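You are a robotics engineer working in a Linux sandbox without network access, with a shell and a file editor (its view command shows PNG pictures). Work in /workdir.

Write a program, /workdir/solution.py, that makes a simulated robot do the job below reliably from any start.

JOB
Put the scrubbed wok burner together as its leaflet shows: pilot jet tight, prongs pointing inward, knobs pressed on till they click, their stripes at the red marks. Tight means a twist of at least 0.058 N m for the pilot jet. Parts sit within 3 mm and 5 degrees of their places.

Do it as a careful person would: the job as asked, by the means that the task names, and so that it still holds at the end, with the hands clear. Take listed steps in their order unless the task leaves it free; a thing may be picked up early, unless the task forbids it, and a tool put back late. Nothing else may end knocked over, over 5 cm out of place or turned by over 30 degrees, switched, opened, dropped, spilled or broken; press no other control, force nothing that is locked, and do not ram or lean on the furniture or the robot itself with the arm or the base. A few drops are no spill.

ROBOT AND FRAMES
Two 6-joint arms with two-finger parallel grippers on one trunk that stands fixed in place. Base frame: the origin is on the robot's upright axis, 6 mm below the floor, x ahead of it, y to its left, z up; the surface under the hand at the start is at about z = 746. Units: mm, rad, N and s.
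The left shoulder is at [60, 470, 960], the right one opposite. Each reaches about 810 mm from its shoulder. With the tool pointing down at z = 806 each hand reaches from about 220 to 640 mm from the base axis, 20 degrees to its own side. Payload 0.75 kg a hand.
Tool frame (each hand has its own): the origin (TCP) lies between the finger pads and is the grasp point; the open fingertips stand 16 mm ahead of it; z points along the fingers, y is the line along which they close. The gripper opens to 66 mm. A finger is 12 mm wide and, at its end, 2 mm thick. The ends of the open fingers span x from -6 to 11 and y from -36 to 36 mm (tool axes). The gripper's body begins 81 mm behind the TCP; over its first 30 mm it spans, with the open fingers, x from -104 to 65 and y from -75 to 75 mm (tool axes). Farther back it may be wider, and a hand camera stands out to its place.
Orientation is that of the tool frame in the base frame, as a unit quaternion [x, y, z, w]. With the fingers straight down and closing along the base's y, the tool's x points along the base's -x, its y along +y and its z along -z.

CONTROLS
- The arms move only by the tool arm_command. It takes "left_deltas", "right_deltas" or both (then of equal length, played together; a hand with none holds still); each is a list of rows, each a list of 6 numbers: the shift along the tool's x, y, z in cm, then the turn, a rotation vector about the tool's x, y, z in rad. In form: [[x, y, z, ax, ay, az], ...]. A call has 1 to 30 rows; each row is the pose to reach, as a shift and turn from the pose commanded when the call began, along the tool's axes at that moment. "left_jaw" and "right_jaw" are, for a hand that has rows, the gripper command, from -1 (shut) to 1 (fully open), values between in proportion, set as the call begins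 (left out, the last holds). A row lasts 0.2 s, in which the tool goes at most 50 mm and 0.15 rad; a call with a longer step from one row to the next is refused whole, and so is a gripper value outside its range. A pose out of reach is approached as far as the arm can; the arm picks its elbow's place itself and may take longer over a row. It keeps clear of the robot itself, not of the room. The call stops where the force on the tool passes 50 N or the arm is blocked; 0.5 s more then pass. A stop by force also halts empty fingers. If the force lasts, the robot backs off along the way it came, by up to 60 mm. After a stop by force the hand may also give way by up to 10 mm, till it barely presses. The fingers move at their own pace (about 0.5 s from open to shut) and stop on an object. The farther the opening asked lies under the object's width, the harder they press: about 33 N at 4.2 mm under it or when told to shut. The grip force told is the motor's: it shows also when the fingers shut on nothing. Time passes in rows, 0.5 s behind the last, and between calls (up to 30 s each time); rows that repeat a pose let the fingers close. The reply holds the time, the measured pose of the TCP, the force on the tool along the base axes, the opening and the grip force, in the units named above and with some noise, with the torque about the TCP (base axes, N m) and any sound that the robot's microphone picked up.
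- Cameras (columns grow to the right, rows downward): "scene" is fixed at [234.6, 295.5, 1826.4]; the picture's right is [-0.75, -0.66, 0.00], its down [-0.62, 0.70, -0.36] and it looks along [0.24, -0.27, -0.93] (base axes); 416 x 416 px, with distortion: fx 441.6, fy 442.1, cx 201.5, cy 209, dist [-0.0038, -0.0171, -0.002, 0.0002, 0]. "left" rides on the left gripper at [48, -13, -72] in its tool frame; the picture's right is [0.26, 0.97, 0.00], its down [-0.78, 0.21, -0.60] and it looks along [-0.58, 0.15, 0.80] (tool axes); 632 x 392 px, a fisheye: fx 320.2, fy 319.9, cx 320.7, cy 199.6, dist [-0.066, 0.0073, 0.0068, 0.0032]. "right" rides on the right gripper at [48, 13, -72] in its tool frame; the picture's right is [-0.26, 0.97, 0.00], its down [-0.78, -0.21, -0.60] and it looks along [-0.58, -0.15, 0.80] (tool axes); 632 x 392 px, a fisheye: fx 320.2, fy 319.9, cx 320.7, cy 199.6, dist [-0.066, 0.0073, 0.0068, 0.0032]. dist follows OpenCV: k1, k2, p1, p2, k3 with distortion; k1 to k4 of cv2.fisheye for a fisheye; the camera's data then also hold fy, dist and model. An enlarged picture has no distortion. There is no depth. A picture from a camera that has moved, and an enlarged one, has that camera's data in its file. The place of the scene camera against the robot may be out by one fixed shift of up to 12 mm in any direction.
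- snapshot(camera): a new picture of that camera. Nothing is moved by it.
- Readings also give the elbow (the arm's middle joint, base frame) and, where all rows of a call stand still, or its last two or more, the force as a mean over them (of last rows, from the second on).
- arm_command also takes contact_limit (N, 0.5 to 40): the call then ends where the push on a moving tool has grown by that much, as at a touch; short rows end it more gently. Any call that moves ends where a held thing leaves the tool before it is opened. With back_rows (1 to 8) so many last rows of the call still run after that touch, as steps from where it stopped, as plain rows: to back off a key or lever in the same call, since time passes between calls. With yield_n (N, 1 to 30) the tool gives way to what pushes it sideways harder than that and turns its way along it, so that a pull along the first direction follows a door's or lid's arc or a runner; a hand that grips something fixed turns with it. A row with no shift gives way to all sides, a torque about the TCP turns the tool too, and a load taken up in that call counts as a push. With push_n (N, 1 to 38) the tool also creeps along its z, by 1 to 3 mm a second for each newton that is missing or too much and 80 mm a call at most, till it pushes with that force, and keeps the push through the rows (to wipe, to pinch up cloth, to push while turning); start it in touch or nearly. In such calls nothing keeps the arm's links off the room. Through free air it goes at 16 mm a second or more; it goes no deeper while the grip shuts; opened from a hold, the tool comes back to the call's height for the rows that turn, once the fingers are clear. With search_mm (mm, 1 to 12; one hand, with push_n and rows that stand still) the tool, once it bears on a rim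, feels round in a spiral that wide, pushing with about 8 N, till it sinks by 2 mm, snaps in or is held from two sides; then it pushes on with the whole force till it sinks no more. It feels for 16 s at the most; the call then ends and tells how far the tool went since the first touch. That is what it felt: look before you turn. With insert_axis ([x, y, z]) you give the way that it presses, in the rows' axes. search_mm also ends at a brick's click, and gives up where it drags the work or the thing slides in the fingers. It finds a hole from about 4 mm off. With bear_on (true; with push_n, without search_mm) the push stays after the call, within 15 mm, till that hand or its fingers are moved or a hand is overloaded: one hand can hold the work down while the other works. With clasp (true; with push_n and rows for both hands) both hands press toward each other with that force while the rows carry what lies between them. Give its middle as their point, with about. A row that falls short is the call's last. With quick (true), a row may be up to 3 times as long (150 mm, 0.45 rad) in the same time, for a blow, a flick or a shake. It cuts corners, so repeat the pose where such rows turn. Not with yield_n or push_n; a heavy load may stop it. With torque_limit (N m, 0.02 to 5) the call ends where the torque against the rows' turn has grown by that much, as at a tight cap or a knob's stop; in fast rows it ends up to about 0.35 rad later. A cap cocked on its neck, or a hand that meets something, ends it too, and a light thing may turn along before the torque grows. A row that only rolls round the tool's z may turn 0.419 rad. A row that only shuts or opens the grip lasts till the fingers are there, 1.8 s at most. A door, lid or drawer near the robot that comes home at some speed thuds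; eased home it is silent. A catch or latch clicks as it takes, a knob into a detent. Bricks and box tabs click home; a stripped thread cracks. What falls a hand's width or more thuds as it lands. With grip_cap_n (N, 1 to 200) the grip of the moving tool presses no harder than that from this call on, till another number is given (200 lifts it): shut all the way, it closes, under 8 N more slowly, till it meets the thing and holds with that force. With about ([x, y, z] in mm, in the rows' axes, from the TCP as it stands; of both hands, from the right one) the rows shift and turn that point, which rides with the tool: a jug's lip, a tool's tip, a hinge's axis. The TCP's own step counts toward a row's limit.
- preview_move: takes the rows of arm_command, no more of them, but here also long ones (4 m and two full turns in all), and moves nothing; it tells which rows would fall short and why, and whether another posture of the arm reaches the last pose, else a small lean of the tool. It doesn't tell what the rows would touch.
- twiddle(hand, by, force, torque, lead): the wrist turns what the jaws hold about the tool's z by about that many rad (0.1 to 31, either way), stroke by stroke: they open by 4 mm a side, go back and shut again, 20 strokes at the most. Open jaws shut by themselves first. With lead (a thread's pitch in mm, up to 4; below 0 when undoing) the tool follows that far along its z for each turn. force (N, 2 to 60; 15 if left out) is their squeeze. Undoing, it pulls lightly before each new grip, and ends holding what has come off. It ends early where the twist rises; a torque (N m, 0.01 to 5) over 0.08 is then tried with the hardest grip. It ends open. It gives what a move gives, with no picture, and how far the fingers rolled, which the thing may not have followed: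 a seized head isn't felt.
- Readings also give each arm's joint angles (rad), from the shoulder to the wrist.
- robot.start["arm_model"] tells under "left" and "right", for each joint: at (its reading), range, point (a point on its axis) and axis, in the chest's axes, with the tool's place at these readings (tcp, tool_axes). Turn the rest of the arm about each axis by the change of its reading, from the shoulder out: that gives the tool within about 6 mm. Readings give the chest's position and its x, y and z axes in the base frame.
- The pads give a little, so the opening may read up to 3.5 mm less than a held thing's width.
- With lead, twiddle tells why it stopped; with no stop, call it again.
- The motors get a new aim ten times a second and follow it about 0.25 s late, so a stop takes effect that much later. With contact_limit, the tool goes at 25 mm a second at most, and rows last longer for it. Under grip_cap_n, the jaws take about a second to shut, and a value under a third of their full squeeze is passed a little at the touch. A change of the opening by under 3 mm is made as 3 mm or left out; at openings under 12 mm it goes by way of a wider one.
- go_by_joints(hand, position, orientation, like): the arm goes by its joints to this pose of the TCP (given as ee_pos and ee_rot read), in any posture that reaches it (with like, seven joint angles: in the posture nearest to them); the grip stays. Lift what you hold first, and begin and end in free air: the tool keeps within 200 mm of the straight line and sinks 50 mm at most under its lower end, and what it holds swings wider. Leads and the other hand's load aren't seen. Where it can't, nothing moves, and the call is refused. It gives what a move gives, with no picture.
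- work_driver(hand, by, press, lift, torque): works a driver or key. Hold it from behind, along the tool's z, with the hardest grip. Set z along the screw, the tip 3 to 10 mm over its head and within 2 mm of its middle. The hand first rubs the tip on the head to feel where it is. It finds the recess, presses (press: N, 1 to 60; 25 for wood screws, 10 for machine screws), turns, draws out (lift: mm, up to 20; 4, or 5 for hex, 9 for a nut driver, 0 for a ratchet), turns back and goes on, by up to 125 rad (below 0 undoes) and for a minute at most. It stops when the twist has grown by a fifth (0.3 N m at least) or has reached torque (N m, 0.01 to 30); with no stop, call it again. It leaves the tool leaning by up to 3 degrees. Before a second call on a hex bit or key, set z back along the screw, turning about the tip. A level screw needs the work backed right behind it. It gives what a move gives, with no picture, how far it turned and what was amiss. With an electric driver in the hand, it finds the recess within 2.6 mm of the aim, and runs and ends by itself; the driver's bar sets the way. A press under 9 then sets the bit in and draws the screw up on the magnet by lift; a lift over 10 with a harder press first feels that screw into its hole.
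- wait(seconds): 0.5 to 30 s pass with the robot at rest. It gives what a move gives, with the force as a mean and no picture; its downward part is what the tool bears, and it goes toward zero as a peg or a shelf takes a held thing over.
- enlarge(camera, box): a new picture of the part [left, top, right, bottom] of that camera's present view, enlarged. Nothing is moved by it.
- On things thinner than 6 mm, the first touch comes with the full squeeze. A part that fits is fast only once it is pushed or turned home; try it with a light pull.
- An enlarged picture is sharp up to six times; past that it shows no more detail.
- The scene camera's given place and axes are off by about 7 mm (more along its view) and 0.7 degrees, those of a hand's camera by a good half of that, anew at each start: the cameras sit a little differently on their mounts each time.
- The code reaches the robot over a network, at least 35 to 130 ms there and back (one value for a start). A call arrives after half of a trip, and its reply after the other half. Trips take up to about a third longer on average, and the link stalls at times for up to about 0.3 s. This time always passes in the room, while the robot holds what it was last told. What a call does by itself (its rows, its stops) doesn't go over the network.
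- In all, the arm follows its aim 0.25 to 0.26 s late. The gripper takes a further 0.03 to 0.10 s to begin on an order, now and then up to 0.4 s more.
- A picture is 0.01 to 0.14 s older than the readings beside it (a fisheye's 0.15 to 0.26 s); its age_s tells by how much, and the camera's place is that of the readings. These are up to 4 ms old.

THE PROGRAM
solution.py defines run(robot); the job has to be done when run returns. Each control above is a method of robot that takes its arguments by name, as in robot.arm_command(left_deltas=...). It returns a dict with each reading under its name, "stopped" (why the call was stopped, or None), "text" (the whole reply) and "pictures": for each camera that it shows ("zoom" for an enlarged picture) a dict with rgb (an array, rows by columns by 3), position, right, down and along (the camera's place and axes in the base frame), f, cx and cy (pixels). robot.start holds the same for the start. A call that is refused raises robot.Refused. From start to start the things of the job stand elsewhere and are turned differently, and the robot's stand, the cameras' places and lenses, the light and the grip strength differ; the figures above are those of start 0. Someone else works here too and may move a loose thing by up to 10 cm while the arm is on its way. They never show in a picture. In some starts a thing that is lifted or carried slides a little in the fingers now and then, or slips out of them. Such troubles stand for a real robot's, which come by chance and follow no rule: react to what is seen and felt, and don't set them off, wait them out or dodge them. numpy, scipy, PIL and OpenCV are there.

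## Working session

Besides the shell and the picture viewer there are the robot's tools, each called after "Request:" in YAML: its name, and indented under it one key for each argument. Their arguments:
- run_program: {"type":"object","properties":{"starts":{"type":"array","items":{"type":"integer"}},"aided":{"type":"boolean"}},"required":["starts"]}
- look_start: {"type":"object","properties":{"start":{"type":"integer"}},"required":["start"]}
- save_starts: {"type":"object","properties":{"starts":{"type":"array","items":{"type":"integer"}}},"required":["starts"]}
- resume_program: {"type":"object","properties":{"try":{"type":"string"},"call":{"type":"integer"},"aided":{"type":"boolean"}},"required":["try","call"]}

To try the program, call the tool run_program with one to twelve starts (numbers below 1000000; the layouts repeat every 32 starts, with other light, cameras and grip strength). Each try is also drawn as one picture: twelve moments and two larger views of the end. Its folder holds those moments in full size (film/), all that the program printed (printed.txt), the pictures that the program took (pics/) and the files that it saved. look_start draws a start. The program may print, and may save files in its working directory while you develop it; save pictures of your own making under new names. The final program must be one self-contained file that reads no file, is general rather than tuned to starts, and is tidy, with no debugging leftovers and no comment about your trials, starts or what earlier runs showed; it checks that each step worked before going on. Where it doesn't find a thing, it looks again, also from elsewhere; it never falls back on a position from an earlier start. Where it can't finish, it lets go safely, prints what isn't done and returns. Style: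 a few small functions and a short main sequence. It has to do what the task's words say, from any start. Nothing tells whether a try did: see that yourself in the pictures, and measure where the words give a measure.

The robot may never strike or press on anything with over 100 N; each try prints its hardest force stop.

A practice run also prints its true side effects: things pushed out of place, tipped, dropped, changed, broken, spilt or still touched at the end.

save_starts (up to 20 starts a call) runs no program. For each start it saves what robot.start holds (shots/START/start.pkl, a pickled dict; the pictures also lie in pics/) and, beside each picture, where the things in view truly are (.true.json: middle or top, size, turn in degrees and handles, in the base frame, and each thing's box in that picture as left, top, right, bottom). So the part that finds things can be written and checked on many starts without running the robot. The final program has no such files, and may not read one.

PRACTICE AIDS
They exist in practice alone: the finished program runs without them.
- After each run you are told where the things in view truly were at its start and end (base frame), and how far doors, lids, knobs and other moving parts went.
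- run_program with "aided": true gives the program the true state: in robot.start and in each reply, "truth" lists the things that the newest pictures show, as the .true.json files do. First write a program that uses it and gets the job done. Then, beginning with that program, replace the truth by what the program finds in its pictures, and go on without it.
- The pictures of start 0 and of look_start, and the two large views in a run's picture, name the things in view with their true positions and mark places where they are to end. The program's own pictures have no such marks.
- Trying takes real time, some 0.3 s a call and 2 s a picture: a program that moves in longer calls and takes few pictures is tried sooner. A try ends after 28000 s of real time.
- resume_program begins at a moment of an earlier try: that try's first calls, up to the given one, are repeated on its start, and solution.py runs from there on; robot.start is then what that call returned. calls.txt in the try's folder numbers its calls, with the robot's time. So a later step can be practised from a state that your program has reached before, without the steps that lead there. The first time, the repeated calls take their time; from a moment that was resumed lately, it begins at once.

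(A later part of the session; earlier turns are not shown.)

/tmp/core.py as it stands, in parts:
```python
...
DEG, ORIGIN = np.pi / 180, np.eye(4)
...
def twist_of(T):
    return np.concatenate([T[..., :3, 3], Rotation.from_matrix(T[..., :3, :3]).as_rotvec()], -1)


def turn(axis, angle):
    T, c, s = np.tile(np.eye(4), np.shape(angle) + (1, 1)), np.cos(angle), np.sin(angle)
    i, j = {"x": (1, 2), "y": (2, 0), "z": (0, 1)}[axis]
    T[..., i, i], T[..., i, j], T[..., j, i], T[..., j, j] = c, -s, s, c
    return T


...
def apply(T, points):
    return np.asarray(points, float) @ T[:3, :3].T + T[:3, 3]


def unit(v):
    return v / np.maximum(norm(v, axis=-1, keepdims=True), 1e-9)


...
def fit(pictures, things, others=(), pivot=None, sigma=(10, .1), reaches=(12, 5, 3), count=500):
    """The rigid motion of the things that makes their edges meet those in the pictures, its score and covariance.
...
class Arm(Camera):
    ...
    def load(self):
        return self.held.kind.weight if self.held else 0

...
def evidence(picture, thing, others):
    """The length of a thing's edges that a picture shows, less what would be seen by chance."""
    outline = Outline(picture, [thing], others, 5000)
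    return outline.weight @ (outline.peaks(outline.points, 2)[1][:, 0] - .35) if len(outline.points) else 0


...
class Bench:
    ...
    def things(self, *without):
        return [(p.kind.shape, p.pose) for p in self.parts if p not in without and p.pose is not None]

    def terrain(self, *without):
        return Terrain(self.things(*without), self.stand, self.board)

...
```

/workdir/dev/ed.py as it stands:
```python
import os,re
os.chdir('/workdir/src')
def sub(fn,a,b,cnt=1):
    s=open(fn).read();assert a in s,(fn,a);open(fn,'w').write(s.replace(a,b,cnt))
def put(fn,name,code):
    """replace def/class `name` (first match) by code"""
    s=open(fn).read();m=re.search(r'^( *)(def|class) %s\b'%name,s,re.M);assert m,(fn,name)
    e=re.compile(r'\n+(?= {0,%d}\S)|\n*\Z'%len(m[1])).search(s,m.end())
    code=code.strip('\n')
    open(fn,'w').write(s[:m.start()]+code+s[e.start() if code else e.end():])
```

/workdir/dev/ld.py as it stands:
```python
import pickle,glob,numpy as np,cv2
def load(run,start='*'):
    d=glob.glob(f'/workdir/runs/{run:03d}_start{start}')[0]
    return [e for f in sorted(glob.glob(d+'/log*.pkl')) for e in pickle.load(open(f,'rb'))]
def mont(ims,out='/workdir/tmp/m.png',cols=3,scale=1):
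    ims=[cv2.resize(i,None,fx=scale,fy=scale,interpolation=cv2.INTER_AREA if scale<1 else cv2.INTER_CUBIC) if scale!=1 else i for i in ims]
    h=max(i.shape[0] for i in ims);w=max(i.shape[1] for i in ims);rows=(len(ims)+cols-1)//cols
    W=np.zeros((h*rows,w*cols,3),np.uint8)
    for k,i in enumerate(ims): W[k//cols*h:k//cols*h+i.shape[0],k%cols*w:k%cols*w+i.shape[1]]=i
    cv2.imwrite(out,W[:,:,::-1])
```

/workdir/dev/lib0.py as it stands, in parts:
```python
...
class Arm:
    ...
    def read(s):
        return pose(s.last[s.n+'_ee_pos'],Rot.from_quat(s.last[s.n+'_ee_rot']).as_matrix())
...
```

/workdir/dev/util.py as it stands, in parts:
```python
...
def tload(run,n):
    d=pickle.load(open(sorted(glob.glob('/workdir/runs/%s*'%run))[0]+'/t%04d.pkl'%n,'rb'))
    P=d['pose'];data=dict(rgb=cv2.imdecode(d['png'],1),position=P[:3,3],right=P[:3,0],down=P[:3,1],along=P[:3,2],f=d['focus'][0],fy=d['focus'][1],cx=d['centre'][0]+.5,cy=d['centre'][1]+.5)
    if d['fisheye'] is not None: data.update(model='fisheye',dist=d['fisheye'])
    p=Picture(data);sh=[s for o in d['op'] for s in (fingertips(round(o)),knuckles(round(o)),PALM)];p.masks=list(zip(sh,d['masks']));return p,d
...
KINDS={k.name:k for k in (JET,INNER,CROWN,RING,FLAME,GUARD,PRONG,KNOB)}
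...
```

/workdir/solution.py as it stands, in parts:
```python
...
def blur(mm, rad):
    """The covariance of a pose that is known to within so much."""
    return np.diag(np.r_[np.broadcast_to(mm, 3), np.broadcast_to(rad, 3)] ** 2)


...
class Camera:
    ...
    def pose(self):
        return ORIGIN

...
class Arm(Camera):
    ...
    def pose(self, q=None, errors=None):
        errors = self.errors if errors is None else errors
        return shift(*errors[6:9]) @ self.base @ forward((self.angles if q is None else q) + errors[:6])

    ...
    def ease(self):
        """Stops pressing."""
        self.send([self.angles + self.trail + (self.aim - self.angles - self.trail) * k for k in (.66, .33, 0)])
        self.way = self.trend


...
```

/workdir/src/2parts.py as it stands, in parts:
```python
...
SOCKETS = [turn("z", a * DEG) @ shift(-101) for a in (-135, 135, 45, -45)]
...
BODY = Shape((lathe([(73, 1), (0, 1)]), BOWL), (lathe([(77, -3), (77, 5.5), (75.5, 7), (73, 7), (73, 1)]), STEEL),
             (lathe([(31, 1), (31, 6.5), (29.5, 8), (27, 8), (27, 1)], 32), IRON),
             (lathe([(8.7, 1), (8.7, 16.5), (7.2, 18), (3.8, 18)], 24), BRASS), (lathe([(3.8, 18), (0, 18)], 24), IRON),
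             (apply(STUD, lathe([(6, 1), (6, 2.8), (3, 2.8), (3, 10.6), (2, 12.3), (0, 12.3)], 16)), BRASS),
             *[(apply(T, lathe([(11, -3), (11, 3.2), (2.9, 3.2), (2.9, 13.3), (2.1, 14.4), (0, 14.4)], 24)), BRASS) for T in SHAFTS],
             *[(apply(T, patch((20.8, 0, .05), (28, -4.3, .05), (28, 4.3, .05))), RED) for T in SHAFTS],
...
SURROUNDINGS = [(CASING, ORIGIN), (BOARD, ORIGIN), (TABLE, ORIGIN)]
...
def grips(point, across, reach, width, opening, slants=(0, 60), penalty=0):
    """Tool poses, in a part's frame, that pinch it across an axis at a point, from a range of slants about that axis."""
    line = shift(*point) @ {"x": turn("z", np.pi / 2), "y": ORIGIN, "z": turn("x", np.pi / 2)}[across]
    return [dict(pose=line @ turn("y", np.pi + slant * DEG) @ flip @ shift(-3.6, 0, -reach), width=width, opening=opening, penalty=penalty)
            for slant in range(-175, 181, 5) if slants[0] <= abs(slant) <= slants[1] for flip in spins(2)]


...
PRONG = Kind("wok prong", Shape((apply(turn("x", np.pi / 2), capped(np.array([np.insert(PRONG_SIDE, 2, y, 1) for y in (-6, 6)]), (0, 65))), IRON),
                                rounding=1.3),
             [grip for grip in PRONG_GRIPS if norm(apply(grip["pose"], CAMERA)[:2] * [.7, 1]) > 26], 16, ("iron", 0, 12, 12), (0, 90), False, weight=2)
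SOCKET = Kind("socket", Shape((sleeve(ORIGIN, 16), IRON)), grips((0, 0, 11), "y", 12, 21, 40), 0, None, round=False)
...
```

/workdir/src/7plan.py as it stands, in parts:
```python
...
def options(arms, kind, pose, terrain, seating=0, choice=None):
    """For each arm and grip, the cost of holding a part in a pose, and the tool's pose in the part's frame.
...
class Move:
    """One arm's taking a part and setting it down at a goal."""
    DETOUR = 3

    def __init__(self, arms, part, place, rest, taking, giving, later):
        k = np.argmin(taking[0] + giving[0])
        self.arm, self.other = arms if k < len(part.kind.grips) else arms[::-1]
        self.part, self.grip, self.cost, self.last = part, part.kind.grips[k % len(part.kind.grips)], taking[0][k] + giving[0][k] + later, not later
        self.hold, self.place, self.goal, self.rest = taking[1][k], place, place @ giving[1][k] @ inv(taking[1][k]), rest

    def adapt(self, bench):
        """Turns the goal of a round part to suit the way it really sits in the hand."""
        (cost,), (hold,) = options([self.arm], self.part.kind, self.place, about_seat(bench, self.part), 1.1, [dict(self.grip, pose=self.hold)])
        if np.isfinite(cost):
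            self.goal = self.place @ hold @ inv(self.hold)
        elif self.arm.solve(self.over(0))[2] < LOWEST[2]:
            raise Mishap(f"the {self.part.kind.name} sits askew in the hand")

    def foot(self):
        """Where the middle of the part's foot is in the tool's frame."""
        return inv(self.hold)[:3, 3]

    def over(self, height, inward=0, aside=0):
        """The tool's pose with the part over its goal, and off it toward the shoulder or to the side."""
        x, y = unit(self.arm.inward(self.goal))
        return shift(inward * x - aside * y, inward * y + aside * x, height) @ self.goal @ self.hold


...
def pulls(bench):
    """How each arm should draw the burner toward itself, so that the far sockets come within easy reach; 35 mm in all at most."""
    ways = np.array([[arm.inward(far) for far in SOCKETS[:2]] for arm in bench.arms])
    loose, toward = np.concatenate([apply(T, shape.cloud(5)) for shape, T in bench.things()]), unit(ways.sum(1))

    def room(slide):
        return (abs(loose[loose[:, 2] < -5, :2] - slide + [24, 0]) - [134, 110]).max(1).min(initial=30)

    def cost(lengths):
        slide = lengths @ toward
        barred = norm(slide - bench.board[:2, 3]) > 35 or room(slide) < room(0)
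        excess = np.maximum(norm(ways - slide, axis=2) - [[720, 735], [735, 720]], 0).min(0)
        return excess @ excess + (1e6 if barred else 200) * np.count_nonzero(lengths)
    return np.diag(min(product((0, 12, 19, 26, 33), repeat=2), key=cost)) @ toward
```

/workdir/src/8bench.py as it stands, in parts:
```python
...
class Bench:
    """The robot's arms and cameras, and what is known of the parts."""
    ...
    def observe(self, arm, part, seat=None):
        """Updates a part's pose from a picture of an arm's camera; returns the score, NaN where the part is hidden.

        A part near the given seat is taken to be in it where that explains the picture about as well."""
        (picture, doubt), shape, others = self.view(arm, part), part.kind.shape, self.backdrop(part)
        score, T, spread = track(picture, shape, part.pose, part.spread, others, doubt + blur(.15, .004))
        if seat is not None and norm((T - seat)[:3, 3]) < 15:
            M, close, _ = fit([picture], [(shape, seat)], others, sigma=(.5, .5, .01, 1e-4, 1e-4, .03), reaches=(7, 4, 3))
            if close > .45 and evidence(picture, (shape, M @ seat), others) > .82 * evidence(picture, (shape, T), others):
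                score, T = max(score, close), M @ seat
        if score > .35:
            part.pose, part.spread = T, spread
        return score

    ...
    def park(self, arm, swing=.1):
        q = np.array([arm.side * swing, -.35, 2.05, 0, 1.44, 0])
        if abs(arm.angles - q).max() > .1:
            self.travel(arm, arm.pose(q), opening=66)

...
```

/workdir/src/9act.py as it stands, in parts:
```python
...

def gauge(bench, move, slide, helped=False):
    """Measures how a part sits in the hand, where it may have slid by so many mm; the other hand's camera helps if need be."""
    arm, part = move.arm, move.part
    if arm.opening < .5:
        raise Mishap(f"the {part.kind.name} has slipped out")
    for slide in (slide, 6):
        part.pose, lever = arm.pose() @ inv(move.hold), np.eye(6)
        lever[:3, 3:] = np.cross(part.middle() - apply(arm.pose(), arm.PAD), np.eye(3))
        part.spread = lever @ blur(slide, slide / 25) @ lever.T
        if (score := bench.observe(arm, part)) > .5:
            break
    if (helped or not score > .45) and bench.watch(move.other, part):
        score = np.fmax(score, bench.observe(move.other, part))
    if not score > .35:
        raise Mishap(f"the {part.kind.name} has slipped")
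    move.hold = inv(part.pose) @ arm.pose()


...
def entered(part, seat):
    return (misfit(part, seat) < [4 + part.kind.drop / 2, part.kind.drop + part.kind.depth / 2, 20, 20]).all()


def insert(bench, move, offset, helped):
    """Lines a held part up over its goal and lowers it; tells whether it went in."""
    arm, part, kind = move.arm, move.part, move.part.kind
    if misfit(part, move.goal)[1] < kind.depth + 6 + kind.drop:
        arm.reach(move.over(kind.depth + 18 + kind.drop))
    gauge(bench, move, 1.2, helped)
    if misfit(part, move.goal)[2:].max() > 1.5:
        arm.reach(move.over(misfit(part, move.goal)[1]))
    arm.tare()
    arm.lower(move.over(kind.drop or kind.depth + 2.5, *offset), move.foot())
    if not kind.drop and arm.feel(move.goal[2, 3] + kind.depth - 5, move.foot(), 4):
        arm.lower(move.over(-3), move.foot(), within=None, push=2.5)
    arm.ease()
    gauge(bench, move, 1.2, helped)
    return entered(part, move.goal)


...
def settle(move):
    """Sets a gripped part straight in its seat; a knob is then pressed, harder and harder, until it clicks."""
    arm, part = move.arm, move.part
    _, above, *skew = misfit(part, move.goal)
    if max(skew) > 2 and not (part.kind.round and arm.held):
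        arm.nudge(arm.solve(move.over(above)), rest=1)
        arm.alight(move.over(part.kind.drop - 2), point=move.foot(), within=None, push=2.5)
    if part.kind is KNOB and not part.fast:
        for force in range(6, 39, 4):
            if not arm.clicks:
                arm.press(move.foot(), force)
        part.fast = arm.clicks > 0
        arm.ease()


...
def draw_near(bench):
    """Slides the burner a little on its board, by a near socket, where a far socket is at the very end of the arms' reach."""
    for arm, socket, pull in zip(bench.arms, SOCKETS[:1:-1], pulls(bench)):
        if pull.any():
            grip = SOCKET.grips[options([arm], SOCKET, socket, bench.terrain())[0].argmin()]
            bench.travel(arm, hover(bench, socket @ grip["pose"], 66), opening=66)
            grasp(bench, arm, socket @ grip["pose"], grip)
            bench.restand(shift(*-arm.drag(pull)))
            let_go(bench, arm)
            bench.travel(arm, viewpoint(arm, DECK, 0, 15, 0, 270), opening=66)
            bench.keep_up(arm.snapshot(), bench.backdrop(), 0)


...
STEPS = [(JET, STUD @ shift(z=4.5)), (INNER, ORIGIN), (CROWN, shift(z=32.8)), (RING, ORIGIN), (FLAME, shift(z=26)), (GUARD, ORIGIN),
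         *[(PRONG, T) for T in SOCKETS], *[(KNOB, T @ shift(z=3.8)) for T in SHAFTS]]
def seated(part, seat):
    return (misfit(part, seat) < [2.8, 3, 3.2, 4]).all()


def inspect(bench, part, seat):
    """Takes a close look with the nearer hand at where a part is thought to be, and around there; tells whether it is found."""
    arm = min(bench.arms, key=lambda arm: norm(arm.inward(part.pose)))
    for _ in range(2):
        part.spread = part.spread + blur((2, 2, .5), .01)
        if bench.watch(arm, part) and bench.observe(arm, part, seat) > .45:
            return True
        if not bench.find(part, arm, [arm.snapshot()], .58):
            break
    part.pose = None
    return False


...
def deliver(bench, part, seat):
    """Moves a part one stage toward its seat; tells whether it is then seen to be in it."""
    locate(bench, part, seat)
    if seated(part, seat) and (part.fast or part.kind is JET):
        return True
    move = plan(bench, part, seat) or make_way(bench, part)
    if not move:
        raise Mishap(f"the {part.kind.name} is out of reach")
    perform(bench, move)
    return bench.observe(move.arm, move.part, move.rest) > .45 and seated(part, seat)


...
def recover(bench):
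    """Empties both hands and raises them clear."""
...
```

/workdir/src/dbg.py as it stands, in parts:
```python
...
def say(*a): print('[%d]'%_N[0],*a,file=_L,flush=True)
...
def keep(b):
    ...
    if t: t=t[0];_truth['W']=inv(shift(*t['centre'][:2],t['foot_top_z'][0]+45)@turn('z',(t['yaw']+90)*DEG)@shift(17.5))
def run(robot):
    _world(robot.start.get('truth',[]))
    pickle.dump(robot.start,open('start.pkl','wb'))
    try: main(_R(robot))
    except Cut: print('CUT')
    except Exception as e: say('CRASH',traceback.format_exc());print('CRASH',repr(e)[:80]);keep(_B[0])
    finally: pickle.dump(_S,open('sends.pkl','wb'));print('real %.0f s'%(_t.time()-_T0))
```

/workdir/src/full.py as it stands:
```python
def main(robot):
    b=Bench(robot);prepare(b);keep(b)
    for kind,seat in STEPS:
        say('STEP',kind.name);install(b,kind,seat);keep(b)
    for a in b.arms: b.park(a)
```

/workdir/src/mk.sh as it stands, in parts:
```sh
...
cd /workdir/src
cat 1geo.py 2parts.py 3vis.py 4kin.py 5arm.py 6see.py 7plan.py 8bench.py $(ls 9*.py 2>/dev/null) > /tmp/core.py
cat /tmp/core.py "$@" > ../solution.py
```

```bash
cd /workdir && cat dev/k2.py; cat dev/util.py; cat src/3vis.py | sed -n 60,138p; cat src/6see.py
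```

```text
from util import *
import os
rows=[]
for d in sorted(glob.glob('/workdir/runs/03[5-8]*')):
    L=open(d+'/log.txt').read().split('\n')
    for a,b in zip(L,L[1:]):
        m=re.match(r'\[(\d+)\] +track wok prong (\S+) .*truth\[(.*)\] t(\d+)',a)
        if m and 'seated' in b and norm(np.array(m[3].split(),float))<9:
            p,D=tload(os.path.basename(d),int(m[1])) if len(glob.glob(d+'*'))==1 or sorted(glob.glob(d+'*'))[0]==d else (None,None)
            T=D['result'][1];k=np.argmin([norm((T-S)[:3,3]) for S in SOCKETS]);S=SOCKETS[k]
            if norm((T-S)[:3,3])>9 or (inv(S)@T)[0,0]<0: continue
            ot=[(BODY,ORIGIN),*SURROUNDINGS,*[(KINDS[k].shape,T) for k,T in D['others']]];ev=[]
            for lean in (0,4.2):
                H=S@about([10,0,0],turn('y',lean*DEG))@shift(-.14*lean);M,sc,_=fit([p],[(PRONG.shape,H)],ot,sigma=(.5,.5,.01,1e-4,1e-4,.03),reaches=(7,4,3));ev.append(evidence(p,(PRONG.shape,M@H),ot))
            rows.append((int(m[4]),p.fisheye is None,'%s@%s s%d %s f%.1f r%.2f'%(os.path.basename(d)[2:].replace('_start',':'),m[1],k,m[2],twist_of(inv(S)@T)[4]/DEG,ev[1]/ev[0]),ev[1]/ev[0],twist_of(inv(S)@T)[4]/DEG))
for z in (False,True):
    R=[r for r in rows if r[1]==z];print('zoom' if z else 'fisheye',len(R))
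    print(' leaning',[r[2] for r in R if r[0]>2]);U=[r for r in R if r[0]<=2];print(' upright by ratio',[r[2] for r in sorted(U,key=lambda r:-r[3])[:6]]);print(' by free',[r[2] for r in sorted(U,key=lambda r:-abs(r[4]))[:6]])
import sys,pickle,glob,time
sys.path.insert(0,'/tmp');sys.path.insert(1,'/workdir/dev')
from core import *
from ld import mont
np.set_printoptions(suppress=True,linewidth=200,precision=2)
def draw(pic,outl,scale=1,gamma=.7):
    I=(255*(pic.rgb/255.)**gamma).astype('u1')
    if scale!=1: I=cv2.resize(I,None,fx=scale,fy=scale,interpolation=cv2.INTER_CUBIC)
    for o in outl:
        if not len(o.points): continue
        pl,st=o.peaks(o.points,3);now=pic.project(o.points)
        good=(st*np.exp(-(pl-(now*o.normal).sum(1)[:,None])**2/4.5)).max(1)
        for p,g in zip(now,good): cv2.circle(I,tuple(int(v) for v in ((p+.5)*scale-.5)*16),12,(0,255,0) if g>.4 else (255,0,255),-1,cv2.LINE_AA,4)
    return I
import json
def world(s):
    t=[t for t in json.load(open(f'/workdir/shots/{s}/pics/000_scene.true.json'))['things'] if 'body' in t['name']][0]
    return inv(shift(*t['centre'][:2],t['foot_top_z'][0]+45)@turn('z',(t['yaw']+90)*DEG)@shift(17.5))
def tload(run,n):
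    d=pickle.load(open(sorted(glob.glob('/workdir/runs/%s*'%run))[0]+'/t%04d.pkl'%n,'rb'))
    P=d['pose'];data=dict(rgb=cv2.imdecode(d['png'],1),position=P[:3,3],right=P[:3,0],down=P[:3,1],along=P[:3,2],f=d['focus'][0],fy=d['focus'][1],cx=d['centre'][0]+.5,cy=d['centre'][1]+.5)
    if d['fisheye'] is not None: data.update(model='fisheye',dist=d['fisheye'])
    p=Picture(data);sh=[s for o in d['op'] for s in (fingertips(round(o)),knuckles(round(o)),PALM)];p.masks=list(zip(sh,d['masks']));return p,d
def crop(p,shape,T,scale,gamma=.5,dots=True,pad=15):
    o=Outline(p,[(shape,T)]);I=draw(p,[o] if dots else [],scale,gamma);px=p.project(apply(T,shape.quads.reshape(-1,3)))
    a,b=np.maximum(px.min(0)-pad,0).astype(int)*scale,(px.max(0)+pad).astype(int)*scale;return I[a[1]:b[1],a[0]:b[0]]
def sheet(L,fn,cols):
    H=max(i.shape[0] for i in L);W=max(i.shape[1] for i in L);L=[np.pad(i,((0,H-i.shape[0]),(0,W-i.shape[1]),(0,0))) for i in L]
    while len(L)%cols: L.append(L[0]*0)
    cv2.imwrite(fn,np.vstack([np.hstack(L[i:i+cols]) for i in range(0,len(L),cols)])[...,::-1])
import re
KINDS={k.name:k for k in (JET,INNER,CROWN,RING,FLAME,GUARD,PRONG,KNOB)}
def tracks(runs,kind,lo=.5):
    """(run,n,picture,d,true middle,true tilt)"""
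    for run in runs:
        for l in open(sorted(glob.glob('/workdir/runs/%s*'%run))[0]+'/log.txt'):
            m=re.match(r'\[(\d+)\] +track %s (\S+) .*truth\[(.*)\] t(\d+)'%kind.name,l)
            if m and float(m[2])>lo:
                off=np.array(m[3].split(),float)
                if norm(off)<9:
                    p,d=tload(run,int(m[1]));d['others']=[(BODY,ORIGIN),*SURROUNDINGS,*[(KINDS[k].shape,T) for k,T in d['others']]]
                    yield run,int(m[1]),p,d,apply(d['result'][1],kind.shape.middle)+off,int(m[4])
        along = (np.cumsum(length)[k] - marks) / length[k]
        points, tangent = b[k] + along[:, None] * (a - b)[k], unit(b - a)[k]
        keep = picture.holds(picture.project(points))
        points, tangent, inset = points[keep], tangent[keep], (ends[:, 2] - a)[k[keep]]
        rays, distance = unit(points - eye), norm(points - eye, axis=1)
        across = unit(np.cross(rays, tangent)) / picture.focus[0]
        fan = np.concatenate([rays, rays - 1.6 * across, rays + 1.6 * across])
        depth, look = cast(eye, fan, [*things, *others])
        depth, look = depth.reshape(3, -1), look.reshape(3, -1, 3)
        step = look[2] - look[1]
        keep = (depth[0] > distance - .5) & (depth[1:].max(0) > distance - 6) & ~(norm(step, axis=1) < .06)
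        aside = across * (3 + picture.focus[0] / 150)
        keep[keep] = picture.free(np.r_[(rays - aside)[keep], (rays + aside)[keep]]).reshape(2, -1).min(0) > distance[keep] - 2
        self.points, self.step = (points + inset)[keep], step[keep]
        self.normal = unit(picture.project(self.points + (across * distance[:, None])[keep]) - picture.project(self.points))
        self.weight = np.clip(np.nan_to_num(norm(self.step, axis=1), nan=.2) / .3, .3, 1)

    def response(self, pixels):
        """How well the picture changes as expected at these pixels (points x places x 2), from 0 to 1."""
        n = self.normal[:, None]
        change = self.picture.at(pixels + n) - self.picture.at(pixels - n)
        signed, size = (change * unit(np.nan_to_num(self.step))[:, None]).sum(2), norm(change, axis=2)
        return np.where(np.isnan(self.step[:, :1]), .7 * size, np.maximum(signed, 0) + .15 * size)

    def peaks(self, points, reach):
        """Offsets along the normals and strengths of the four best edges near each point."""
        s = np.arange(-reach - 1, reach + 1.1, .5 if reach < 8 else 1)
        start = self.picture.project(points)
        line = start[:, None] + s[None, :, None] * self.normal[:, None]
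        side = self.normal[:, None, ::-1] * [1.2, -1.2]
        r = (self.response(line - side) + self.response(line) + self.response(line + side)) / 3
        a, b, c = r[:, :-2], r[:, 1:-1], r[:, 2:]
        strength = np.where((b > a) & (b >= c), b, 0)
        place = s[1:-1] + (s[1] - s[0]) * np.clip((c - a) / (2 * np.maximum(2 * b - a - c, 1e-9)), -.5, .5)
        best = np.argsort(-strength, 1)[:, :4]
        strength = np.take_along_axis(strength, best, 1) / (.06 * self.weight[:, None])
        return (start * self.normal).sum(1)[:, None] + np.take_along_axis(place, best, 1), strength ** 2 / (1 + strength ** 2)

    def slide(self, reach, stride=1):
        """The shift in the picture, within reach, at which the outline fits best, and its score."""
        g = np.arange(-reach, reach + 1, stride)
        shifts = np.stack(np.meshgrid(g, g), 2).reshape(-1, 2)
        r = self.response(self.picture.project(self.points)[:, None] + shifts) / (.06 * self.weight[:, None])
        score = self.weight @ (r * r / (1 + r * r)) / (self.weight.sum() + 3)
        return shifts[score.argmax()], score.max()


def fit(pictures, things, others=(), pivot=None, sigma=(10, .1), reaches=(12, 5, 3), count=500):
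    """The rigid motion of the things that makes their edges meet those in the pictures, its score and covariance.

    sigma gives the spread expected of the shift and of the turn about the pivot: two or six numbers, or a covariance."""
    pivot = apply(things[0][1], things[0][0].middle) if pivot is None else pivot
    prior = inv(sigma) if np.ndim(sigma) == 2 else np.diag(np.repeat(sigma, 6 // len(sigma)) ** -2.)
    x, score, info = np.zeros(6), 0., prior
    for reach in reaches:
        M = about(pivot, motion(x))
        outlines = [Outline(p, [(s, M @ T) for s, T in things], others, count) for p in pictures]
        outlines = [(o, apply(inv(M), o.points), *o.peaks(o.points, reach)) for o in outlines if len(o.points) > 5]
        if not outlines:
            return M, 0., inv(prior)
        for width in np.geomspace(reach / 2, max(reach / 6, .7), 5):
            M, info, pull, met, due = about(pivot, motion(x)), prior.copy(), -prior @ x, 0, 3
            for o, points, places, strength in outlines:
                p = apply(M, points)
                now = o.picture.project(p)
                slope = np.stack([((o.picture.project(p + .01 * e) - now) * o.normal).sum(1) * 100 for e in np.eye(3)], 1)
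                J = np.c_[slope, np.cross(p - pivot - x[:3], slope)]
                gap = places - (now * o.normal).sum(1)[:, None]
                w = strength * np.exp(-gap ** 2 / (2 * width ** 2))
                w *= (o.weight / (w.sum(1) + .15) / (4 * width ** 2))[:, None]
                info += J.T @ (J * w.sum(1)[:, None])
                pull += J.T @ (w * gap).sum(1)
                met += o.weight @ (strength * np.exp(-gap ** 2 / 4.5)).max(1)
                due += o.weight.sum()
            step = np.linalg.solve(info, pull)
            x, score = np.r_[x[:3] + step[:3], twist_of(motion(step) @ motion(x))[3:]], met / due
    return about(pivot, motion(x)), score, inv(info)


# ---------------------------------------------------------------- finding things

def lock(pictures, things, others, sigma, reaches):
    """Corrects the pose of a camera's pictures by things whose places are known; returns the score."""
    M, score, _ = fit(pictures, things, others, sigma=sigma, reaches=reaches)
    for picture in pictures:
        picture.pose = inv(M) @ picture.pose
    return score


def lock_roughly(picture, yaws, reach):
    """Finds the burner in a picture whose pose is only roughly known; returns the score."""
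    start, things, tries = picture.pose, [(BODY, ORIGIN), *SURROUNDINGS[:2]], []
    for yaw in yaws:
        picture.pose = turn("z", yaw * DEG) @ start
        (right, down), _ = Outline(picture, things[:2], SURROUNDINGS[1:], 150).slide(reach, 2)
        picture.pose = picture.pose @ motion(np.array([0, 0, 0, down, -right, 0]) / picture.focus[0])
        lock([picture], things, SURROUNDINGS[2:], (20, 20, 20, .08, .08, .1), (16, 12, 8, 5))
        tries.append((lock([picture], things[:1], SURROUNDINGS, (5, .02), (5, 3)), picture.pose))
    score, picture.pose = max(tries, key=lambda t: t[0])
    return score


def spots(pictures, kind, known):
    """Rays from a camera to the patches of its pictures that look most like a kind of part, the best first."""
    (tone, inner, outer, height), eye = kind.spot, pictures[0].pose[:3, 3]
    x, y = np.meshgrid(np.arange(-420, 280, 2), np.arange(-600, 376, 2), indexing="ij")
    points, match = np.stack([x, y, np.full(x.shape, BOARD_TOP + height)], 2), np.zeros(x.shape)
    r = norm(np.mgrid[-outer - 10:outer + 11:2, -outer - 10:outer + 11:2], axis=0)
    on, around = (r >= inner) & (r <= outer), (r > inner - 10) & (r < outer + 10) & ((r < inner - 2) | (r > outer + 2))
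    for picture in pictures:
        pixels = picture.project(points)
        contrast = cv2.filter2D(cv2.remap(picture.tone(tone), pixels.astype("f4"), None, cv2.INTER_LINEAR), -1,
                                on / on.sum() - around / around.sum())
        match = np.maximum(match, contrast * picture.holds(pixels, 15))
    peaks = (match == cv2.dilate(match, np.ones((19, 19)))) & (match > .1) & ((x < 160) | (abs(y) > 230))
    rays = unit(points[peaks] + [0, 0, min(kind.shape.middle[2] - height, 0)] - eye)
    rank = match[peaks] * np.where(np.isinf(cast(eye, rays, SURROUNDINGS[:1])[0]), 1, .6)
    rays = rays[np.argsort(-rank)]
    return rays[np.isinf(cast(eye, rays, known)[0]) & np.isinf(pictures[0].free(rays))]


def hides(picture, thing):
    """Whether a thing hides the edges that the burner's body has behind it, as it must if it is really there."""
    outline, eye = Outline(picture, [(BODY, ORIGIN)], SURROUNDINGS, 2000), picture.pose[:3, 3]
    behind = np.isfinite(cast(eye, unit(outline.points - eye), [thing])[0])
    return behind.sum() < 20 or outline.peaks(outline.points, 1)[1][behind, 0].mean() < .5


def attitudes(kind, tilts):
    """Turns of a part that cover all ways to lie at these tilts."""
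    rolls = spins(1) if kind.round else spins(12)
    return [yaw @ turn("y", tilt * DEG) @ roll for tilt in tilts for yaw in spins(1 + int(15 * np.sqrt(np.sin(tilt * DEG)))) for roll in rolls]


def evidence(picture, thing, others):
    """The length of a thing's edges that a picture shows, less what would be seen by chance."""
    outline = Outline(picture, [thing], others, 5000)
    return outline.weight @ (outline.peaks(outline.points, 2)[1][:, 0] - .35) if len(outline.points) else 0


def search(picture, kind, ray, terrain, others):
    """The score, pose and evidence of a part that lies, any way up, about where a ray meets the ground."""
    eye, shape, found = picture.pose[:3, 3], kind.shape, []
    for tilts in (kind.tilts, [t for t in range(0, 181 if kind.weight < 3 else 31, 30) if t not in kind.tilts]):
        tries = []
        for R in attitudes(kind, tilts):
            T = terrain.landing(shape, R, eye, ray)
            scale, outline = norm(apply(T, shape.middle) - eye) / picture.focus[0], Outline(picture, [(shape, T)], others, 60)
            if len(outline.points) > 8:
                pixels, score = outline.slide(int(13 / scale), max(1, round(.8 / scale)))
                tries.append((score, shift(*picture.pose[:3, :2] @ pixels * scale) @ T))
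        for keep, reaches in ((8, (12, 7)), (3, (5, 3))):
            best, tries = sorted(tries, key=lambda t: -t[0])[:keep], []
            for _, T in best:
                T = terrain.landing(shape, T, eye, unit(apply(T, shape.middle) - eye))
                M, score, _ = fit([picture], [(shape, T)], others, sigma=(3, 3, .7, .15, .15, .15), reaches=reaches, count=200)
                tries.append((score, M @ T))
        found += [(score, T, evidence(picture, (shape, T), others) * (1 if tilts is kind.tilts else .8))
                  for score, T in tries if hides(picture, (shape, T))]
        best = max(found, key=lambda t: t[2], default=(0, None, 0))
        if best[0] > .66:
            break
    return best


def track(picture, shape, T, spread, others, doubt):
    """The score, pose and spread of a thing in a picture, given a rough pose and the spread of that.

    doubt is the spread of the picture's own pose. A thing that shows far from where it was expected is taken to have moved."""
    middle, eye, wide = apply(T, shape.middle), picture.pose[:3, 3], spread + blur(1, .06)
    scale, sigma, tries = norm(middle - eye) / picture.focus[0], np.sqrt(np.diag(wide)), []
    reach = int(np.clip((2 * sigma[:3].max() + shape.radius * np.median(sigma[3:])) / scale, 6, 40))
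    for k, start in enumerate([*np.zeros((2, 6)), *np.eye(6)[3:], *-np.eye(6)[3:]]):
        guess = about(middle, motion(1.3 * wide @ (start / sigma))) @ T
        outline = Outline(picture, [(shape, guess)], others, 100)
        if len(outline.points) > 8:
            if k:
                guess = shift(*picture.pose[:3, :2] @ outline.slide(reach, 2)[0] * scale) @ guess
            guess = fit([picture], [(shape, guess)], others, sigma=wide, reaches=(min(reach, 20), min(reach, 10), 6) if k else (8, 5), count=200)[0] @ guess
            off = twist_of(about(-middle, guess @ inv(T)))
            tries.append((evidence(picture, (shape, guess), others) - off @ np.linalg.solve(wide, off), guess))
    if not tries:
        return np.nan, T, spread
    guess, loose = max(tries, key=lambda t: t[0])[1], blur(3, .1)
    M, score, cov = fit([picture], [(shape, guess)], others, sigma=loose, reaches=(4, 3))
    seen, ray, off = inv(cov) - inv(loose), np.r_[.01 * (middle - eye), 0, 0, 0], twist_of(about(-middle, M @ guess @ inv(T)))
    seen = np.linalg.solve(4 * np.eye(6) + seen @ (doubt + np.outer(ray, ray)), seen)
    surprise = off @ np.linalg.solve(np.eye(6) + seen @ spread, seen) @ off
    spread = inv(seen + inv(spread) / max(surprise / 4, 1))
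    return score, about(middle, motion(spread @ seen @ off)) @ T, spread
```

```bash
cd /workdir/dev && cat > k3.py <<'E'
from util import *
import os
rows=[]
for d in sorted(glob.glob('/workdir/runs/03[5-8]*')):
    L=open(d+'/log.txt').read().split('\n')
    for a,b in zip(L,L[1:]):
        m=re.match(r'\[(\d+)\] +track wok prong (\S+) .*truth\[(.*)\] t(\d+)',a)
        if m and 'seated' in b and norm(np.array(m[3].split(),float))<9:
            p,D=tload(os.path.basename(d),int(m[1]))
            T=D['result'][1];k=np.argmin([norm((T-S)[:3,3]) for S in SOCKETS]);S=SOCKETS[k]
            if norm((T-S)[:3,3])>9 or (inv(S)@T)[0,0]<0: continue
            ot=[(BODY,ORIGIN),*SURROUNDINGS,*[(KINDS[k].shape,T) for k,T in D['others']]];ev=[]
            M,sc,_=fit([p],[(PRONG.shape,S)],ot,S[:3,3],(.5,.5,.01,.05,.05,.03),(12,7,4,3))
            t=twist_of(inv(S)@M@S)[3:]/DEG;r=evidence(p,(PRONG.shape,M@S),ot)/evidence(p,(PRONG.shape,T),ot)
            rows.append((int(m[4]),p.fisheye is None,'%s@%s s%d %.2f f%.1f %s r%.2f'%(os.path.basename(d)[2:].replace('_start',':'),m[1],k,sc,twist_of(inv(S)@T)[4]/DEG,np.round(t,1),r),norm(t[:2])))
for z in (False,True):
    R=[r for r in rows if r[1]==z];print('zoom' if z else 'fisheye',len(R))
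    print(' leaning',*[r[2] for r in R if r[0]>2],sep='\n   ');U=[r for r in R if r[0]<=2];print(' upright',*[r[2] for r in sorted(U,key=lambda r:-r[3])[:6]],sep='\n   ')
E
OMP_NUM_THREADS=1 python3 k3.py
```

```text
fisheye 76
 leaning
   5:0@759 s2 0.78 f5.9 [1.2 5.7 0.9] r0.99
   5:0@760 s2 0.78 f5.9 [1.1 5.7 1. ] r1.00
   7:20@540 s0 0.67 f4.2 [-0.6  3.7 -0.6] r0.98
   7:20@541 s0 0.67 f4.3 [-0.4  3.9 -0.4] r0.97
   8:10@757 s2 0.78 f3.9 [-0.   3.8  1.6] r1.03
   8:10@793 s2 0.62 f6.0 [-0.5  5.9 -0.2] r0.98
   8:24@851 s1 0.58 f6.7 [1.  0.2 0.4] r0.80
   8:24@899 s2 0.73 f3.3 [-0.2  3.   0.5] r0.99
   8:24@929 s2 0.56 f3.0 [-1.8  2.7 -0.7] r0.54
   8:31@803 s1 0.67 f4.6 [1.4 4.  1.2] r0.97
   8:31@804 s1 0.67 f4.7 [1.4 4.  1.3] r0.95
   8:31@926 s2 0.76 f6.5 [0.1 5.9 0.8] r0.99
   8:31@927 s2 0.76 f6.6 [-0.1  6.1  0.7] r1.00
   8:4@693 s3 0.64 f2.9 [-0.2  3.   0.1] r0.98
   8:5@567 s1 0.53 f0.1 [0.4 0.6 0.7] r1.91
   8:7@824 s0 0.67 f4.6 [-0.8  4.1 -1. ] r0.98
   8:7@941 s1 0.54 f-0.5 [0.5 0.3 0.8] r0.69
 upright
   8:7@1118 s3 0.68 f-1.1 [-0.2 -1.2  0.6] r1.04
   5:0@817 s3 0.68 f-1.0 [ 0.3 -1.1 -0.6] r1.02
   7:6@1023 s3 0.63 f-0.4 [-0.4 -1.   0.1] r0.96
   8:31@827 s1 0.68 f-0.1 [ 0.9 -0.4 -0.2] r0.99
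   6:2@686 s2 0.78 f0.1 [-1.   0.1 -0.3] r0.99
   8:5@517 s0 0.63 f0.9 [ 0.9 -0.1 -0.4] r1.03
zoom 5
 leaning
   8:10@760 s2 0.81 f4.3 [0.4 4.4 1.6] r0.98
   8:10@798 s2 0.74 f6.4 [ 0.4  6.  -0.2] r0.98
   8:24@902 s2 0.81 f3.3 [0.2 2.9 1. ] r0.77
   8:7@827 s0 0.64 f4.2 [-2.   4.  -3.8] r0.97
   8:7@942 s1 0.74 f5.5 [1.6 6.6 1. ] r0.79
 upright
```

```bash
cd /workdir/dev && cat > k4.py <<'E'
from util import *
import os
rows=[]
for d in sorted(glob.glob('/workdir/runs/03[5-8]*')):
    L=open(d+'/log.txt').read().split('\n');st=None
    for i,l in enumerate(L):
        m=re.match(r'\[(\d+)\] +pick wok prong (\w)\w+ slant (\d+) (\w)\w+ w (\d+).*(last|stand)',l)
        if m: st=dict(g=m[2]+m[3]+m[4]+('=' if m[5]=='55' else ''),last=m[6]=='last',ins=False,low=0,j=0);continue
        if not st: continue
        m=re.match(r'\[(\d+)\] +track wok prong (\S+) .*truth\[(.*)\] t(\d+)',l)
        if m:
            T=pickle.load(open(d+'/t%04d.pkl'%int(m[1]),'rb'))['result'][1];c=apply(T,PRONG.shape.middle)+np.array(m[3].split(),float)
            k=np.argmin([norm(c-S[:3,3]) for S in SOCKETS]);S=SOCKETS[k]
            if (inv(S)@T)[0,0]<0: S=S@turn('z',np.pi)
            o=apply(inv(S),c)-PRONG.shape.middle
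            if st['j']>=2:
                if 'b' in st and norm(o)<9: rows.append((st['b'][0][0],'%s s%d %s x%.1f z%.1f t%d est%.1f %s-> %s'%(os.path.basename(d)[2:].replace('_start',':'),k,st['g'],st['b'][0][0],st['b'][0][2],st['b'][1],st['b'][2],'settle ' if st['low'] else '','LEAN' if int(m[4])>2 else 'ok')))
                st=None
            else: st['b']=(o,int(m[4]),twist_of(inv(S)@T)[4]/DEG);st['low']=0
        elif ' lower ' in l: st['low']=1
        elif ' jaws ' in l: st['j']+=1
R=[r[1] for r in sorted(rows)]
print(len(R));print(*[r for r in R if 'LEAN' in r],sep='\n');print([' '.join(r.split()[1:-2]).replace('settle','S') for r in R if 'LEAN' not in r][::2])
E
OMP_NUM_THREADS=1 python3 k4.py
```

```text
85
8:7 s1 l45d x-2.8 z2.0 t4 est-3.5 settle -> LEAN
8:10 s2 l20d= x-1.6 z8.0 t0 est-0.1 -> LEAN
8:5 s1 l50d x-1.4 z1.0 t1 est-0.4 -> LEAN
8:31 s3 l25d x-1.3 z-0.0 t1 est0.3 -> LEAN
8:31 s3 l25d x-1.3 z0.0 t1 est0.5 -> LEAN
8:3 s3 l15d x-1.3 z1.0 t1 est-0.2 -> LEAN
8:24 s1 l35d x-1.2 z1.0 t1 est-1.5 -> LEAN
7:9 s3 l15d x-1.1 z-0.0 t1 est-0.3 -> LEAN
7:8 s3 l15d x-1.0 z0.0 t1 est-0.1 -> LEAN
5:0 s2 l25d= x-0.6 z0.0 t1 est0.1 -> LEAN
8:31 s3 l25d x-0.6 z1.0 t1 est-0.3 -> LEAN
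8:31 s1 r35d= x-0.4 z1.0 t2 est-0.6 settle -> LEAN
7:6 s3 l10d x-0.3 z1.0 t1 est-0.5 -> LEAN
8:4 s3 l5d x-0.3 z0.0 t1 est0.2 settle -> LEAN
8:7 s0 l25d= x-0.2 z-0.0 t1 est-0.4 -> LEAN
8:31 s2 r25d= x-0.2 z0.0 t1 est-0.3 -> LEAN
6:1 s3 l10d x0.1 z1.0 t1 est-0.2 -> LEAN
7:20 s0 l35d= x0.3 z1.0 t2 est-0.7 -> LEAN
8:24 s2 l15d= x0.4 z2.0 t1 est0.3 -> LEAN
8:10 s2 r35d x1.8 z-0.0 t4 est4.0 settle -> LEAN
8:24 s2 r30d x2.5 z0.0 t3 est2.6 settle -> LEAN
['s0 r45u x-1.8 z3.0 t3 est-2.7 S', 's0 l45u= x-1.5 z-0.0 t1 est0.8', 's1 l50d x-1.2 z-0.0 t0 est0.7', 's1 r35d= x-1.0 z1.0 t1 est-0.6 S', 's2 l30d= x-0.8 z0.0 t1 est0.4', 's3 l10d x-0.7 z1.0 t0 est0.5', 's3 l5d x-0.6 z-0.0 t0 est0.2', 's0 l30d= x-0.6 z-0.0 t1 est-0.2 S', 's3 l15d x-0.5 z0.0 t0 est0.1', 's0 l15d x-0.5 z6.0 t1 est-0.5', 's0 l20d= x-0.4 z1.0 t2 est-0.8', 's3 l15d x-0.3 z0.0 t0 est0.9', 's3 l15d x-0.2 z1.0 t0 est0.0', 's2 l30d= x-0.2 z0.0 t0 est-0.4', 's3 l0d x-0.1 z-0.0 t1 est0.2', 's2 l40d= x-0.1 z0.0 t2 est-0.1', 's2 l35d= x0.0 z1.0 t1 est-0.0', 's0 l45u= x0.3 z0.0 t0 est0.0', 's3 l5d x0.3 z0.0 t1 est-0.1', 's1 r45u= x0.4 z0.0 t1 est-0.2', 's1 l40u x0.5 z0.0 t1 est-0.2', 's2 l40d= x0.6 z0.0 t0 est-0.1', 's0 l25d= x0.7 z0.0 t1 est0.0', 's3 l15d x0.8 z0.0 t1 est0.2', 's1 r45u= x0.9 z-0.0 t1 est0.1', 's1 r55u= x1.1 z-0.0 t1 est0.5', 's3 l15d x1.3 z-0.0 t1 est0.6', 's3 l30d x1.7 z0.0 t1 est1.6', 's3 l0d x2.4 z0.0 t3 est2.5 S', 's0 l25d= x2.6 z-1.0 t4 est4.5 S', 's0 l35d= x3.1 z-1.0 t4 est4.5 S', 's1 r50u= x3.6 z-1.0 t7 est6.4 S']
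```

```bash
cd /workdir/dev && cat > /tmp/e.py <<'E'
import sys;sys.path.insert(0,'/workdir/dev')
from ed import *
sub('7plan.py','''        self.hold, self.place, self.goal, self.rest = taking[1][k], place, place @ giving[1][k] @ inv(taking[1][k]), rest
''','''        self.hold, self.place, self.rest = taking[1][k], place, rest
        self.goal = place @ turn("y", self.BOW * (part.kind is PRONG)) @ giving[1][k] @ inv(self.hold)
''')
sub('7plan.py','''    """One arm's taking a part and setting it down at a goal."""
    DETOUR = 3
''','''    """One arm's taking a part and setting it down at a goal.

    A prong is set down bowed a little, since one let go leaning backward rocks over and stays on its toe."""
    DETOUR, BOW = 3, 1.5 * DEG
''')
sub('8bench.py','''            M, close, _ = fit([picture], [(shape, seat)], others, sigma=(.5, .5, .01, 1e-4, 1e-4, .03), reaches=(7, 4, 3))
            if close > .45 and evidence(picture, (shape, M @ seat), others) > .82 * evidence(picture, (shape, T), others):
''','''            play, reaches = (.05, (12, 7, 4, 3)) if part.kind is PRONG else (1e-4, (7, 4, 3))
            M, close, _ = fit([picture], [(shape, seat)], others, seat[:3, 3], (.5, .5, .01, play, play, .03), reaches)
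            if close > .45 and evidence(picture, (shape, M @ seat), others) > .82 * evidence(picture, (shape, T), others):
''')
sub('9act.py','def gauge(bench, move, slide, helped=False):','def gauge(bench, move, slide, helped=False, seat=None):')
sub('9act.py','(score := bench.observe(arm, part)) > .5','(score := bench.observe(arm, part, seat)) > .5')
sub('9act.py','np.fmax(score, bench.observe(move.other, part))','np.fmax(score, bench.observe(move.other, part, seat))')
sub('9act.py','''    arm.ease()
    gauge(bench, move, 1.2, helped)
    return''','''    arm.ease()
    gauge(bench, move, 1.2, helped, move.goal if kind.round and not kind.drop and entered(part, move.goal) else None)
    return''')
sub('9act.py','if max(skew) > 2 and','if max(skew) > 1.7 and')
sub('9act.py','< [2.8, 3, 3.2, 4]).all()','< [2.8, 3, 2.2 if part.kind is PRONG else 3.2, 4]).all()')
sub('9act.py','''        part.spread = part.spread + blur((2, 2, .5), .01)
''','''        rocking = np.r_[3 * part.pose[:3, 0], .06 * part.pose[:3, 1]] * (part.kind is PRONG)
        part.spread = part.spread + blur((2, 2, .5), .01) + np.outer(rocking, rocking)
''')
sub('9act.py','''    return bench.observe(move.arm, move.part, move.rest) > .45 and seated(part, seat)''','''    return bench.observe(move.arm, move.part, move.rest) > .45 and seated(part, seat) and part.kind is not PRONG''')
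s=open('9act.py').read().rstrip('\n')+'''


def review(bench):
    """Looks at the prongs once more, as a knock on the burner may have tipped one, and sets them right."""
    for part in bench.parts:
        if part.kind is PRONG:
            seat, part.seat = part.seat, None
            install(bench, PRONG, seat)


def assemble(bench):
    prepare(bench)
    for kind, seat in STEPS:
        install(bench, kind, seat)
    review(bench)


def run(robot):
    bench = Bench(robot)
    try:
        assemble(bench)
    except (Mishap, robot.Refused) as trouble:
        recover(bench)
        print(f"Stopped because {trouble}. Not in place:", ", ".join(part.kind.name for part in bench.parts if part.seat is None))
    for arm in bench.arms:
        with suppress(Mishap):
            bench.park(arm, .6)
'''
open('9act.py','w').write(s)
open('full.py','w').write('''def main(robot):
    global install,prepare
    _i,_p=install,prepare
    def install(b,kind,seat): say('STEP',kind.name);_i(b,kind,seat);keep(b)
    def prepare(b): _p(b);keep(b)
    _run(robot)
''')
sub('dbg.py','def run(robot):\n    _world','_run=run\ndef run(robot):\n    _world')
E
python3 /tmp/e.py && cd ../src && ./mk.sh dbg.py full.py && python3 -c "import ast;ast.parse(open('/workdir/solution.py').read())"; cat ../dev/p6.py
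```

```text
# fallen parts: plan chains from random poses
from p1 import *
class Sc: mount=ORIGIN
rng=np.random.default_rng(int(sys.argv[1]))
for it in range(int(sys.argv[2])):
    s=int(rng.integers(32));n=int(rng.choice([1,1,2,2,6,7,9,10]));W,P=layout(s);b=Bench.__new__(Bench);b.arms=[A('L',W),A('R',W)];b.stand=W;b.board=ORIGIN;b.parts=[Part(k,T) for k,T in P];b.scene=Sc()
    for a in b.arms: a.shoulder=inv(W)@a.base;a.held=None
    for kind,seat in STEPS[:n]:
        p=[p for p in b.parts if p.kind is kind and p.seat is None][0];p.pose=p.seat=seat
    b.restand(shift(*-pulls(b).sum(0)))
    kind,seat=STEPS[n];p=[p for p in b.parts if p.kind is kind and p.seat is None][0]
    tilt={PRONG:[90,-90],INNER:[82,180],CROWN:[30,180,180],KNOB:[125,30]}[kind];tilt=rng.choice(tilt)
    R=turn('z',rng.uniform(0,6.28))@turn('x',tilt*DEG);xy=[rng.uniform(-80,40),rng.uniform(160,250)] if kind is PRONG else [rng.uniform(-260,-220),rng.uniform(-150,0)]
    p.pose=b.terrain(p).landing(kind.shape,R,np.r_[xy,500],np.array([0,0,-1.]));w='';t0=time.time()
    for _ in range(5):
        m=plan(b,p,seat)
        if not m: w+='XXX';break
        w+=' %s%02d%s%s'%(m.arm.name,round(np.degrees(np.arccos(-m.hold[2,2]))),'u' if m.hold[2,0]>0 else 'd','.~=#'[min(3,m.grip['penalty'])]);p.pose=m.rest
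        if m.last: w+='%.0f'%m.cost;break
    print(s,n,kind.name,tilt,np.round(xy),w,'%.0fs'%(time.time()-t0),flush=True)
```

```bash
cd /workdir/dev && cat > /tmp/e.py <<'E'
import sys;sys.path.insert(0,'/workdir/dev')
from ed import *
sub('7plan.py','''        return excess @ excess + (1e6''','''        return excess ** 2 @ vacant + (1e6''')
sub('7plan.py','''unit(ways.sum(1))

''','''unit(ways.sum(1))
    vacant = [all(norm((T - far)[:3, 3]) > 10 for _, T in bench.things()) for far in SOCKETS[:2]]

''')
sub('9act.py','''        if pull.any():
            grip = SOCKET.grips[options([arm], SOCKET, socket, bench.terrain())[0].argmin()]
''','''        if pull.any() and np.isfinite(costs := options([arm], SOCKET, socket, bench.terrain())[0]).any():
            grip = SOCKET.grips[costs.argmin()]
''')
E
python3 /tmp/e.py && cd ../src && ./mk.sh dbg.py full.py; cd ../dev; cat p1.py | head -30; ls ../runs/038_start3/k*; python3 - <<'E'
import json
for s in range(32):
    T=json.load(open(f'/workdir/shots/{s}/pics/000_scene.true.json'))['things']
    o=[(t['name'],t['tilt']) for t in T if t.get('tilt',0)>5 and 'jet' not in t['name']]
    print(s,' '.join('%s%d'%(n.split()[-1][0]+n[0],t) for n,t in o),end=' | ')
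E
```

```text
import sys;sys.path.insert(0,"/tmp")
from core import *
import json,time,sys
np.set_printoptions(suppress=True,linewidth=200,precision=1)
class A:
    def __init__(s,n,W): s.name=n;s.base=W@shift(60,470 if n=='L' else -470,960)
    def inward(s,T): return (s.base-T)[:2,3]
    def solve(s,T): return backward(inv(s.base)@T)
def layout(s):
    seen={}
    for c in ['scene','left','right']:
        for th in json.load(open(f'/workdir/shots/{s}/pics/000_{c}.true.json'))['things']: seen[(th['name'],tuple(th['centre']))]=th
    b=[t for t in seen.values() if 'body' in t['name']][0]
    W=inv(shift(*b['centre'][:2],b['foot_top_z'][0]+45)@turn('z',(b['yaw']+90)*DEG)@shift(17.5));P=[]
    for k in (JET,INNER,CROWN,RING,FLAME,GUARD,KNOB):
        for t in seen.values():
            if t['name']==k.name:
                T=shift(*t['centre'])@turn('z',(t['yaw']+90)*DEG)@turn('y',np.pi/2*(k is JET))@shift(*-k.shape.middle);P.append([k,W@T])
    return W,P+[[PRONG,T] for T in HOLDERS]
SEATS=[(JET,STUD@shift(z=10)),(INNER,shift(z=1)),(CROWN,shift(z=34)),(RING,shift(z=1)),(FLAME,shift(z=31)),(GUARD,ORIGIN)]+[(PRONG,T) for T in SOCKETS]+[(KNOB,T@shift(z=3)) for T in SHAFTS]
if __name__=='__main__':
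  for s in range(32):
    W,P=layout(s);arms=[A('L',W),A('R',W)];done=[];o=[];t0=time.time()
    for kind,seat in SEATS:
        best=(np.inf,);bp=(np.inf,);bk=(np.inf,)
        for p in P:
            if p[0] is not kind or any(p is d for d in done): continue
            ter=Terrain([(k.shape,T) for k,T in P if T is not p[1]])
            for a in arms:
                c1,_=options(a,kind,p[1]@kind.alike,ter);c2,_=options(a,kind,seat@kind.alike,ter)
../runs/038_start3/k0055.pkl
../runs/038_start3/k0230.pkl
../runs/038_start3/k0277.pkl
../runs/038_start3/k0322.pkl
../runs/038_start3/k0368.pkl
../runs/038_start3/k0401.pkl
../runs/038_start3/k0445.pkl
../runs/038_start3/k0500.pkl
../runs/038_start3/k0609.pkl
../runs/038_start3/k0661.pkl
../runs/038_start3/k0767.pkl
../runs/038_start3/k0842.pkl
../runs/038_start3/k0845.pkl
../runs/038_start3/k0852.pkl
../runs/038_start3/k0859.pkl
../runs/038_start3/k0866.pkl
../runs/038_start3/k0873.pkl
../runs/038_start3/k0880.pkl
../runs/038_start3/k0887.pkl
0 rb13 | 1  | 2 kg37 | 3 kg122 | 4 rb10 kg35 | 5  | 6 kg29 | 7  | 8  | 9 kg34 | 10 rb13 | 11 rf12 | 12  | 13 kg90 | 14 kg23 | 15 rb14 | 16  | 17 kg31 kg24 | 18  | 19  | 20 kg26 | 21  | 22 rb13 kg28 | 23 rb11 | 24  | 25  | 26  | 27  | 28  | 29 rb13 | 30 kg27 kg29 | 31  | 
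```

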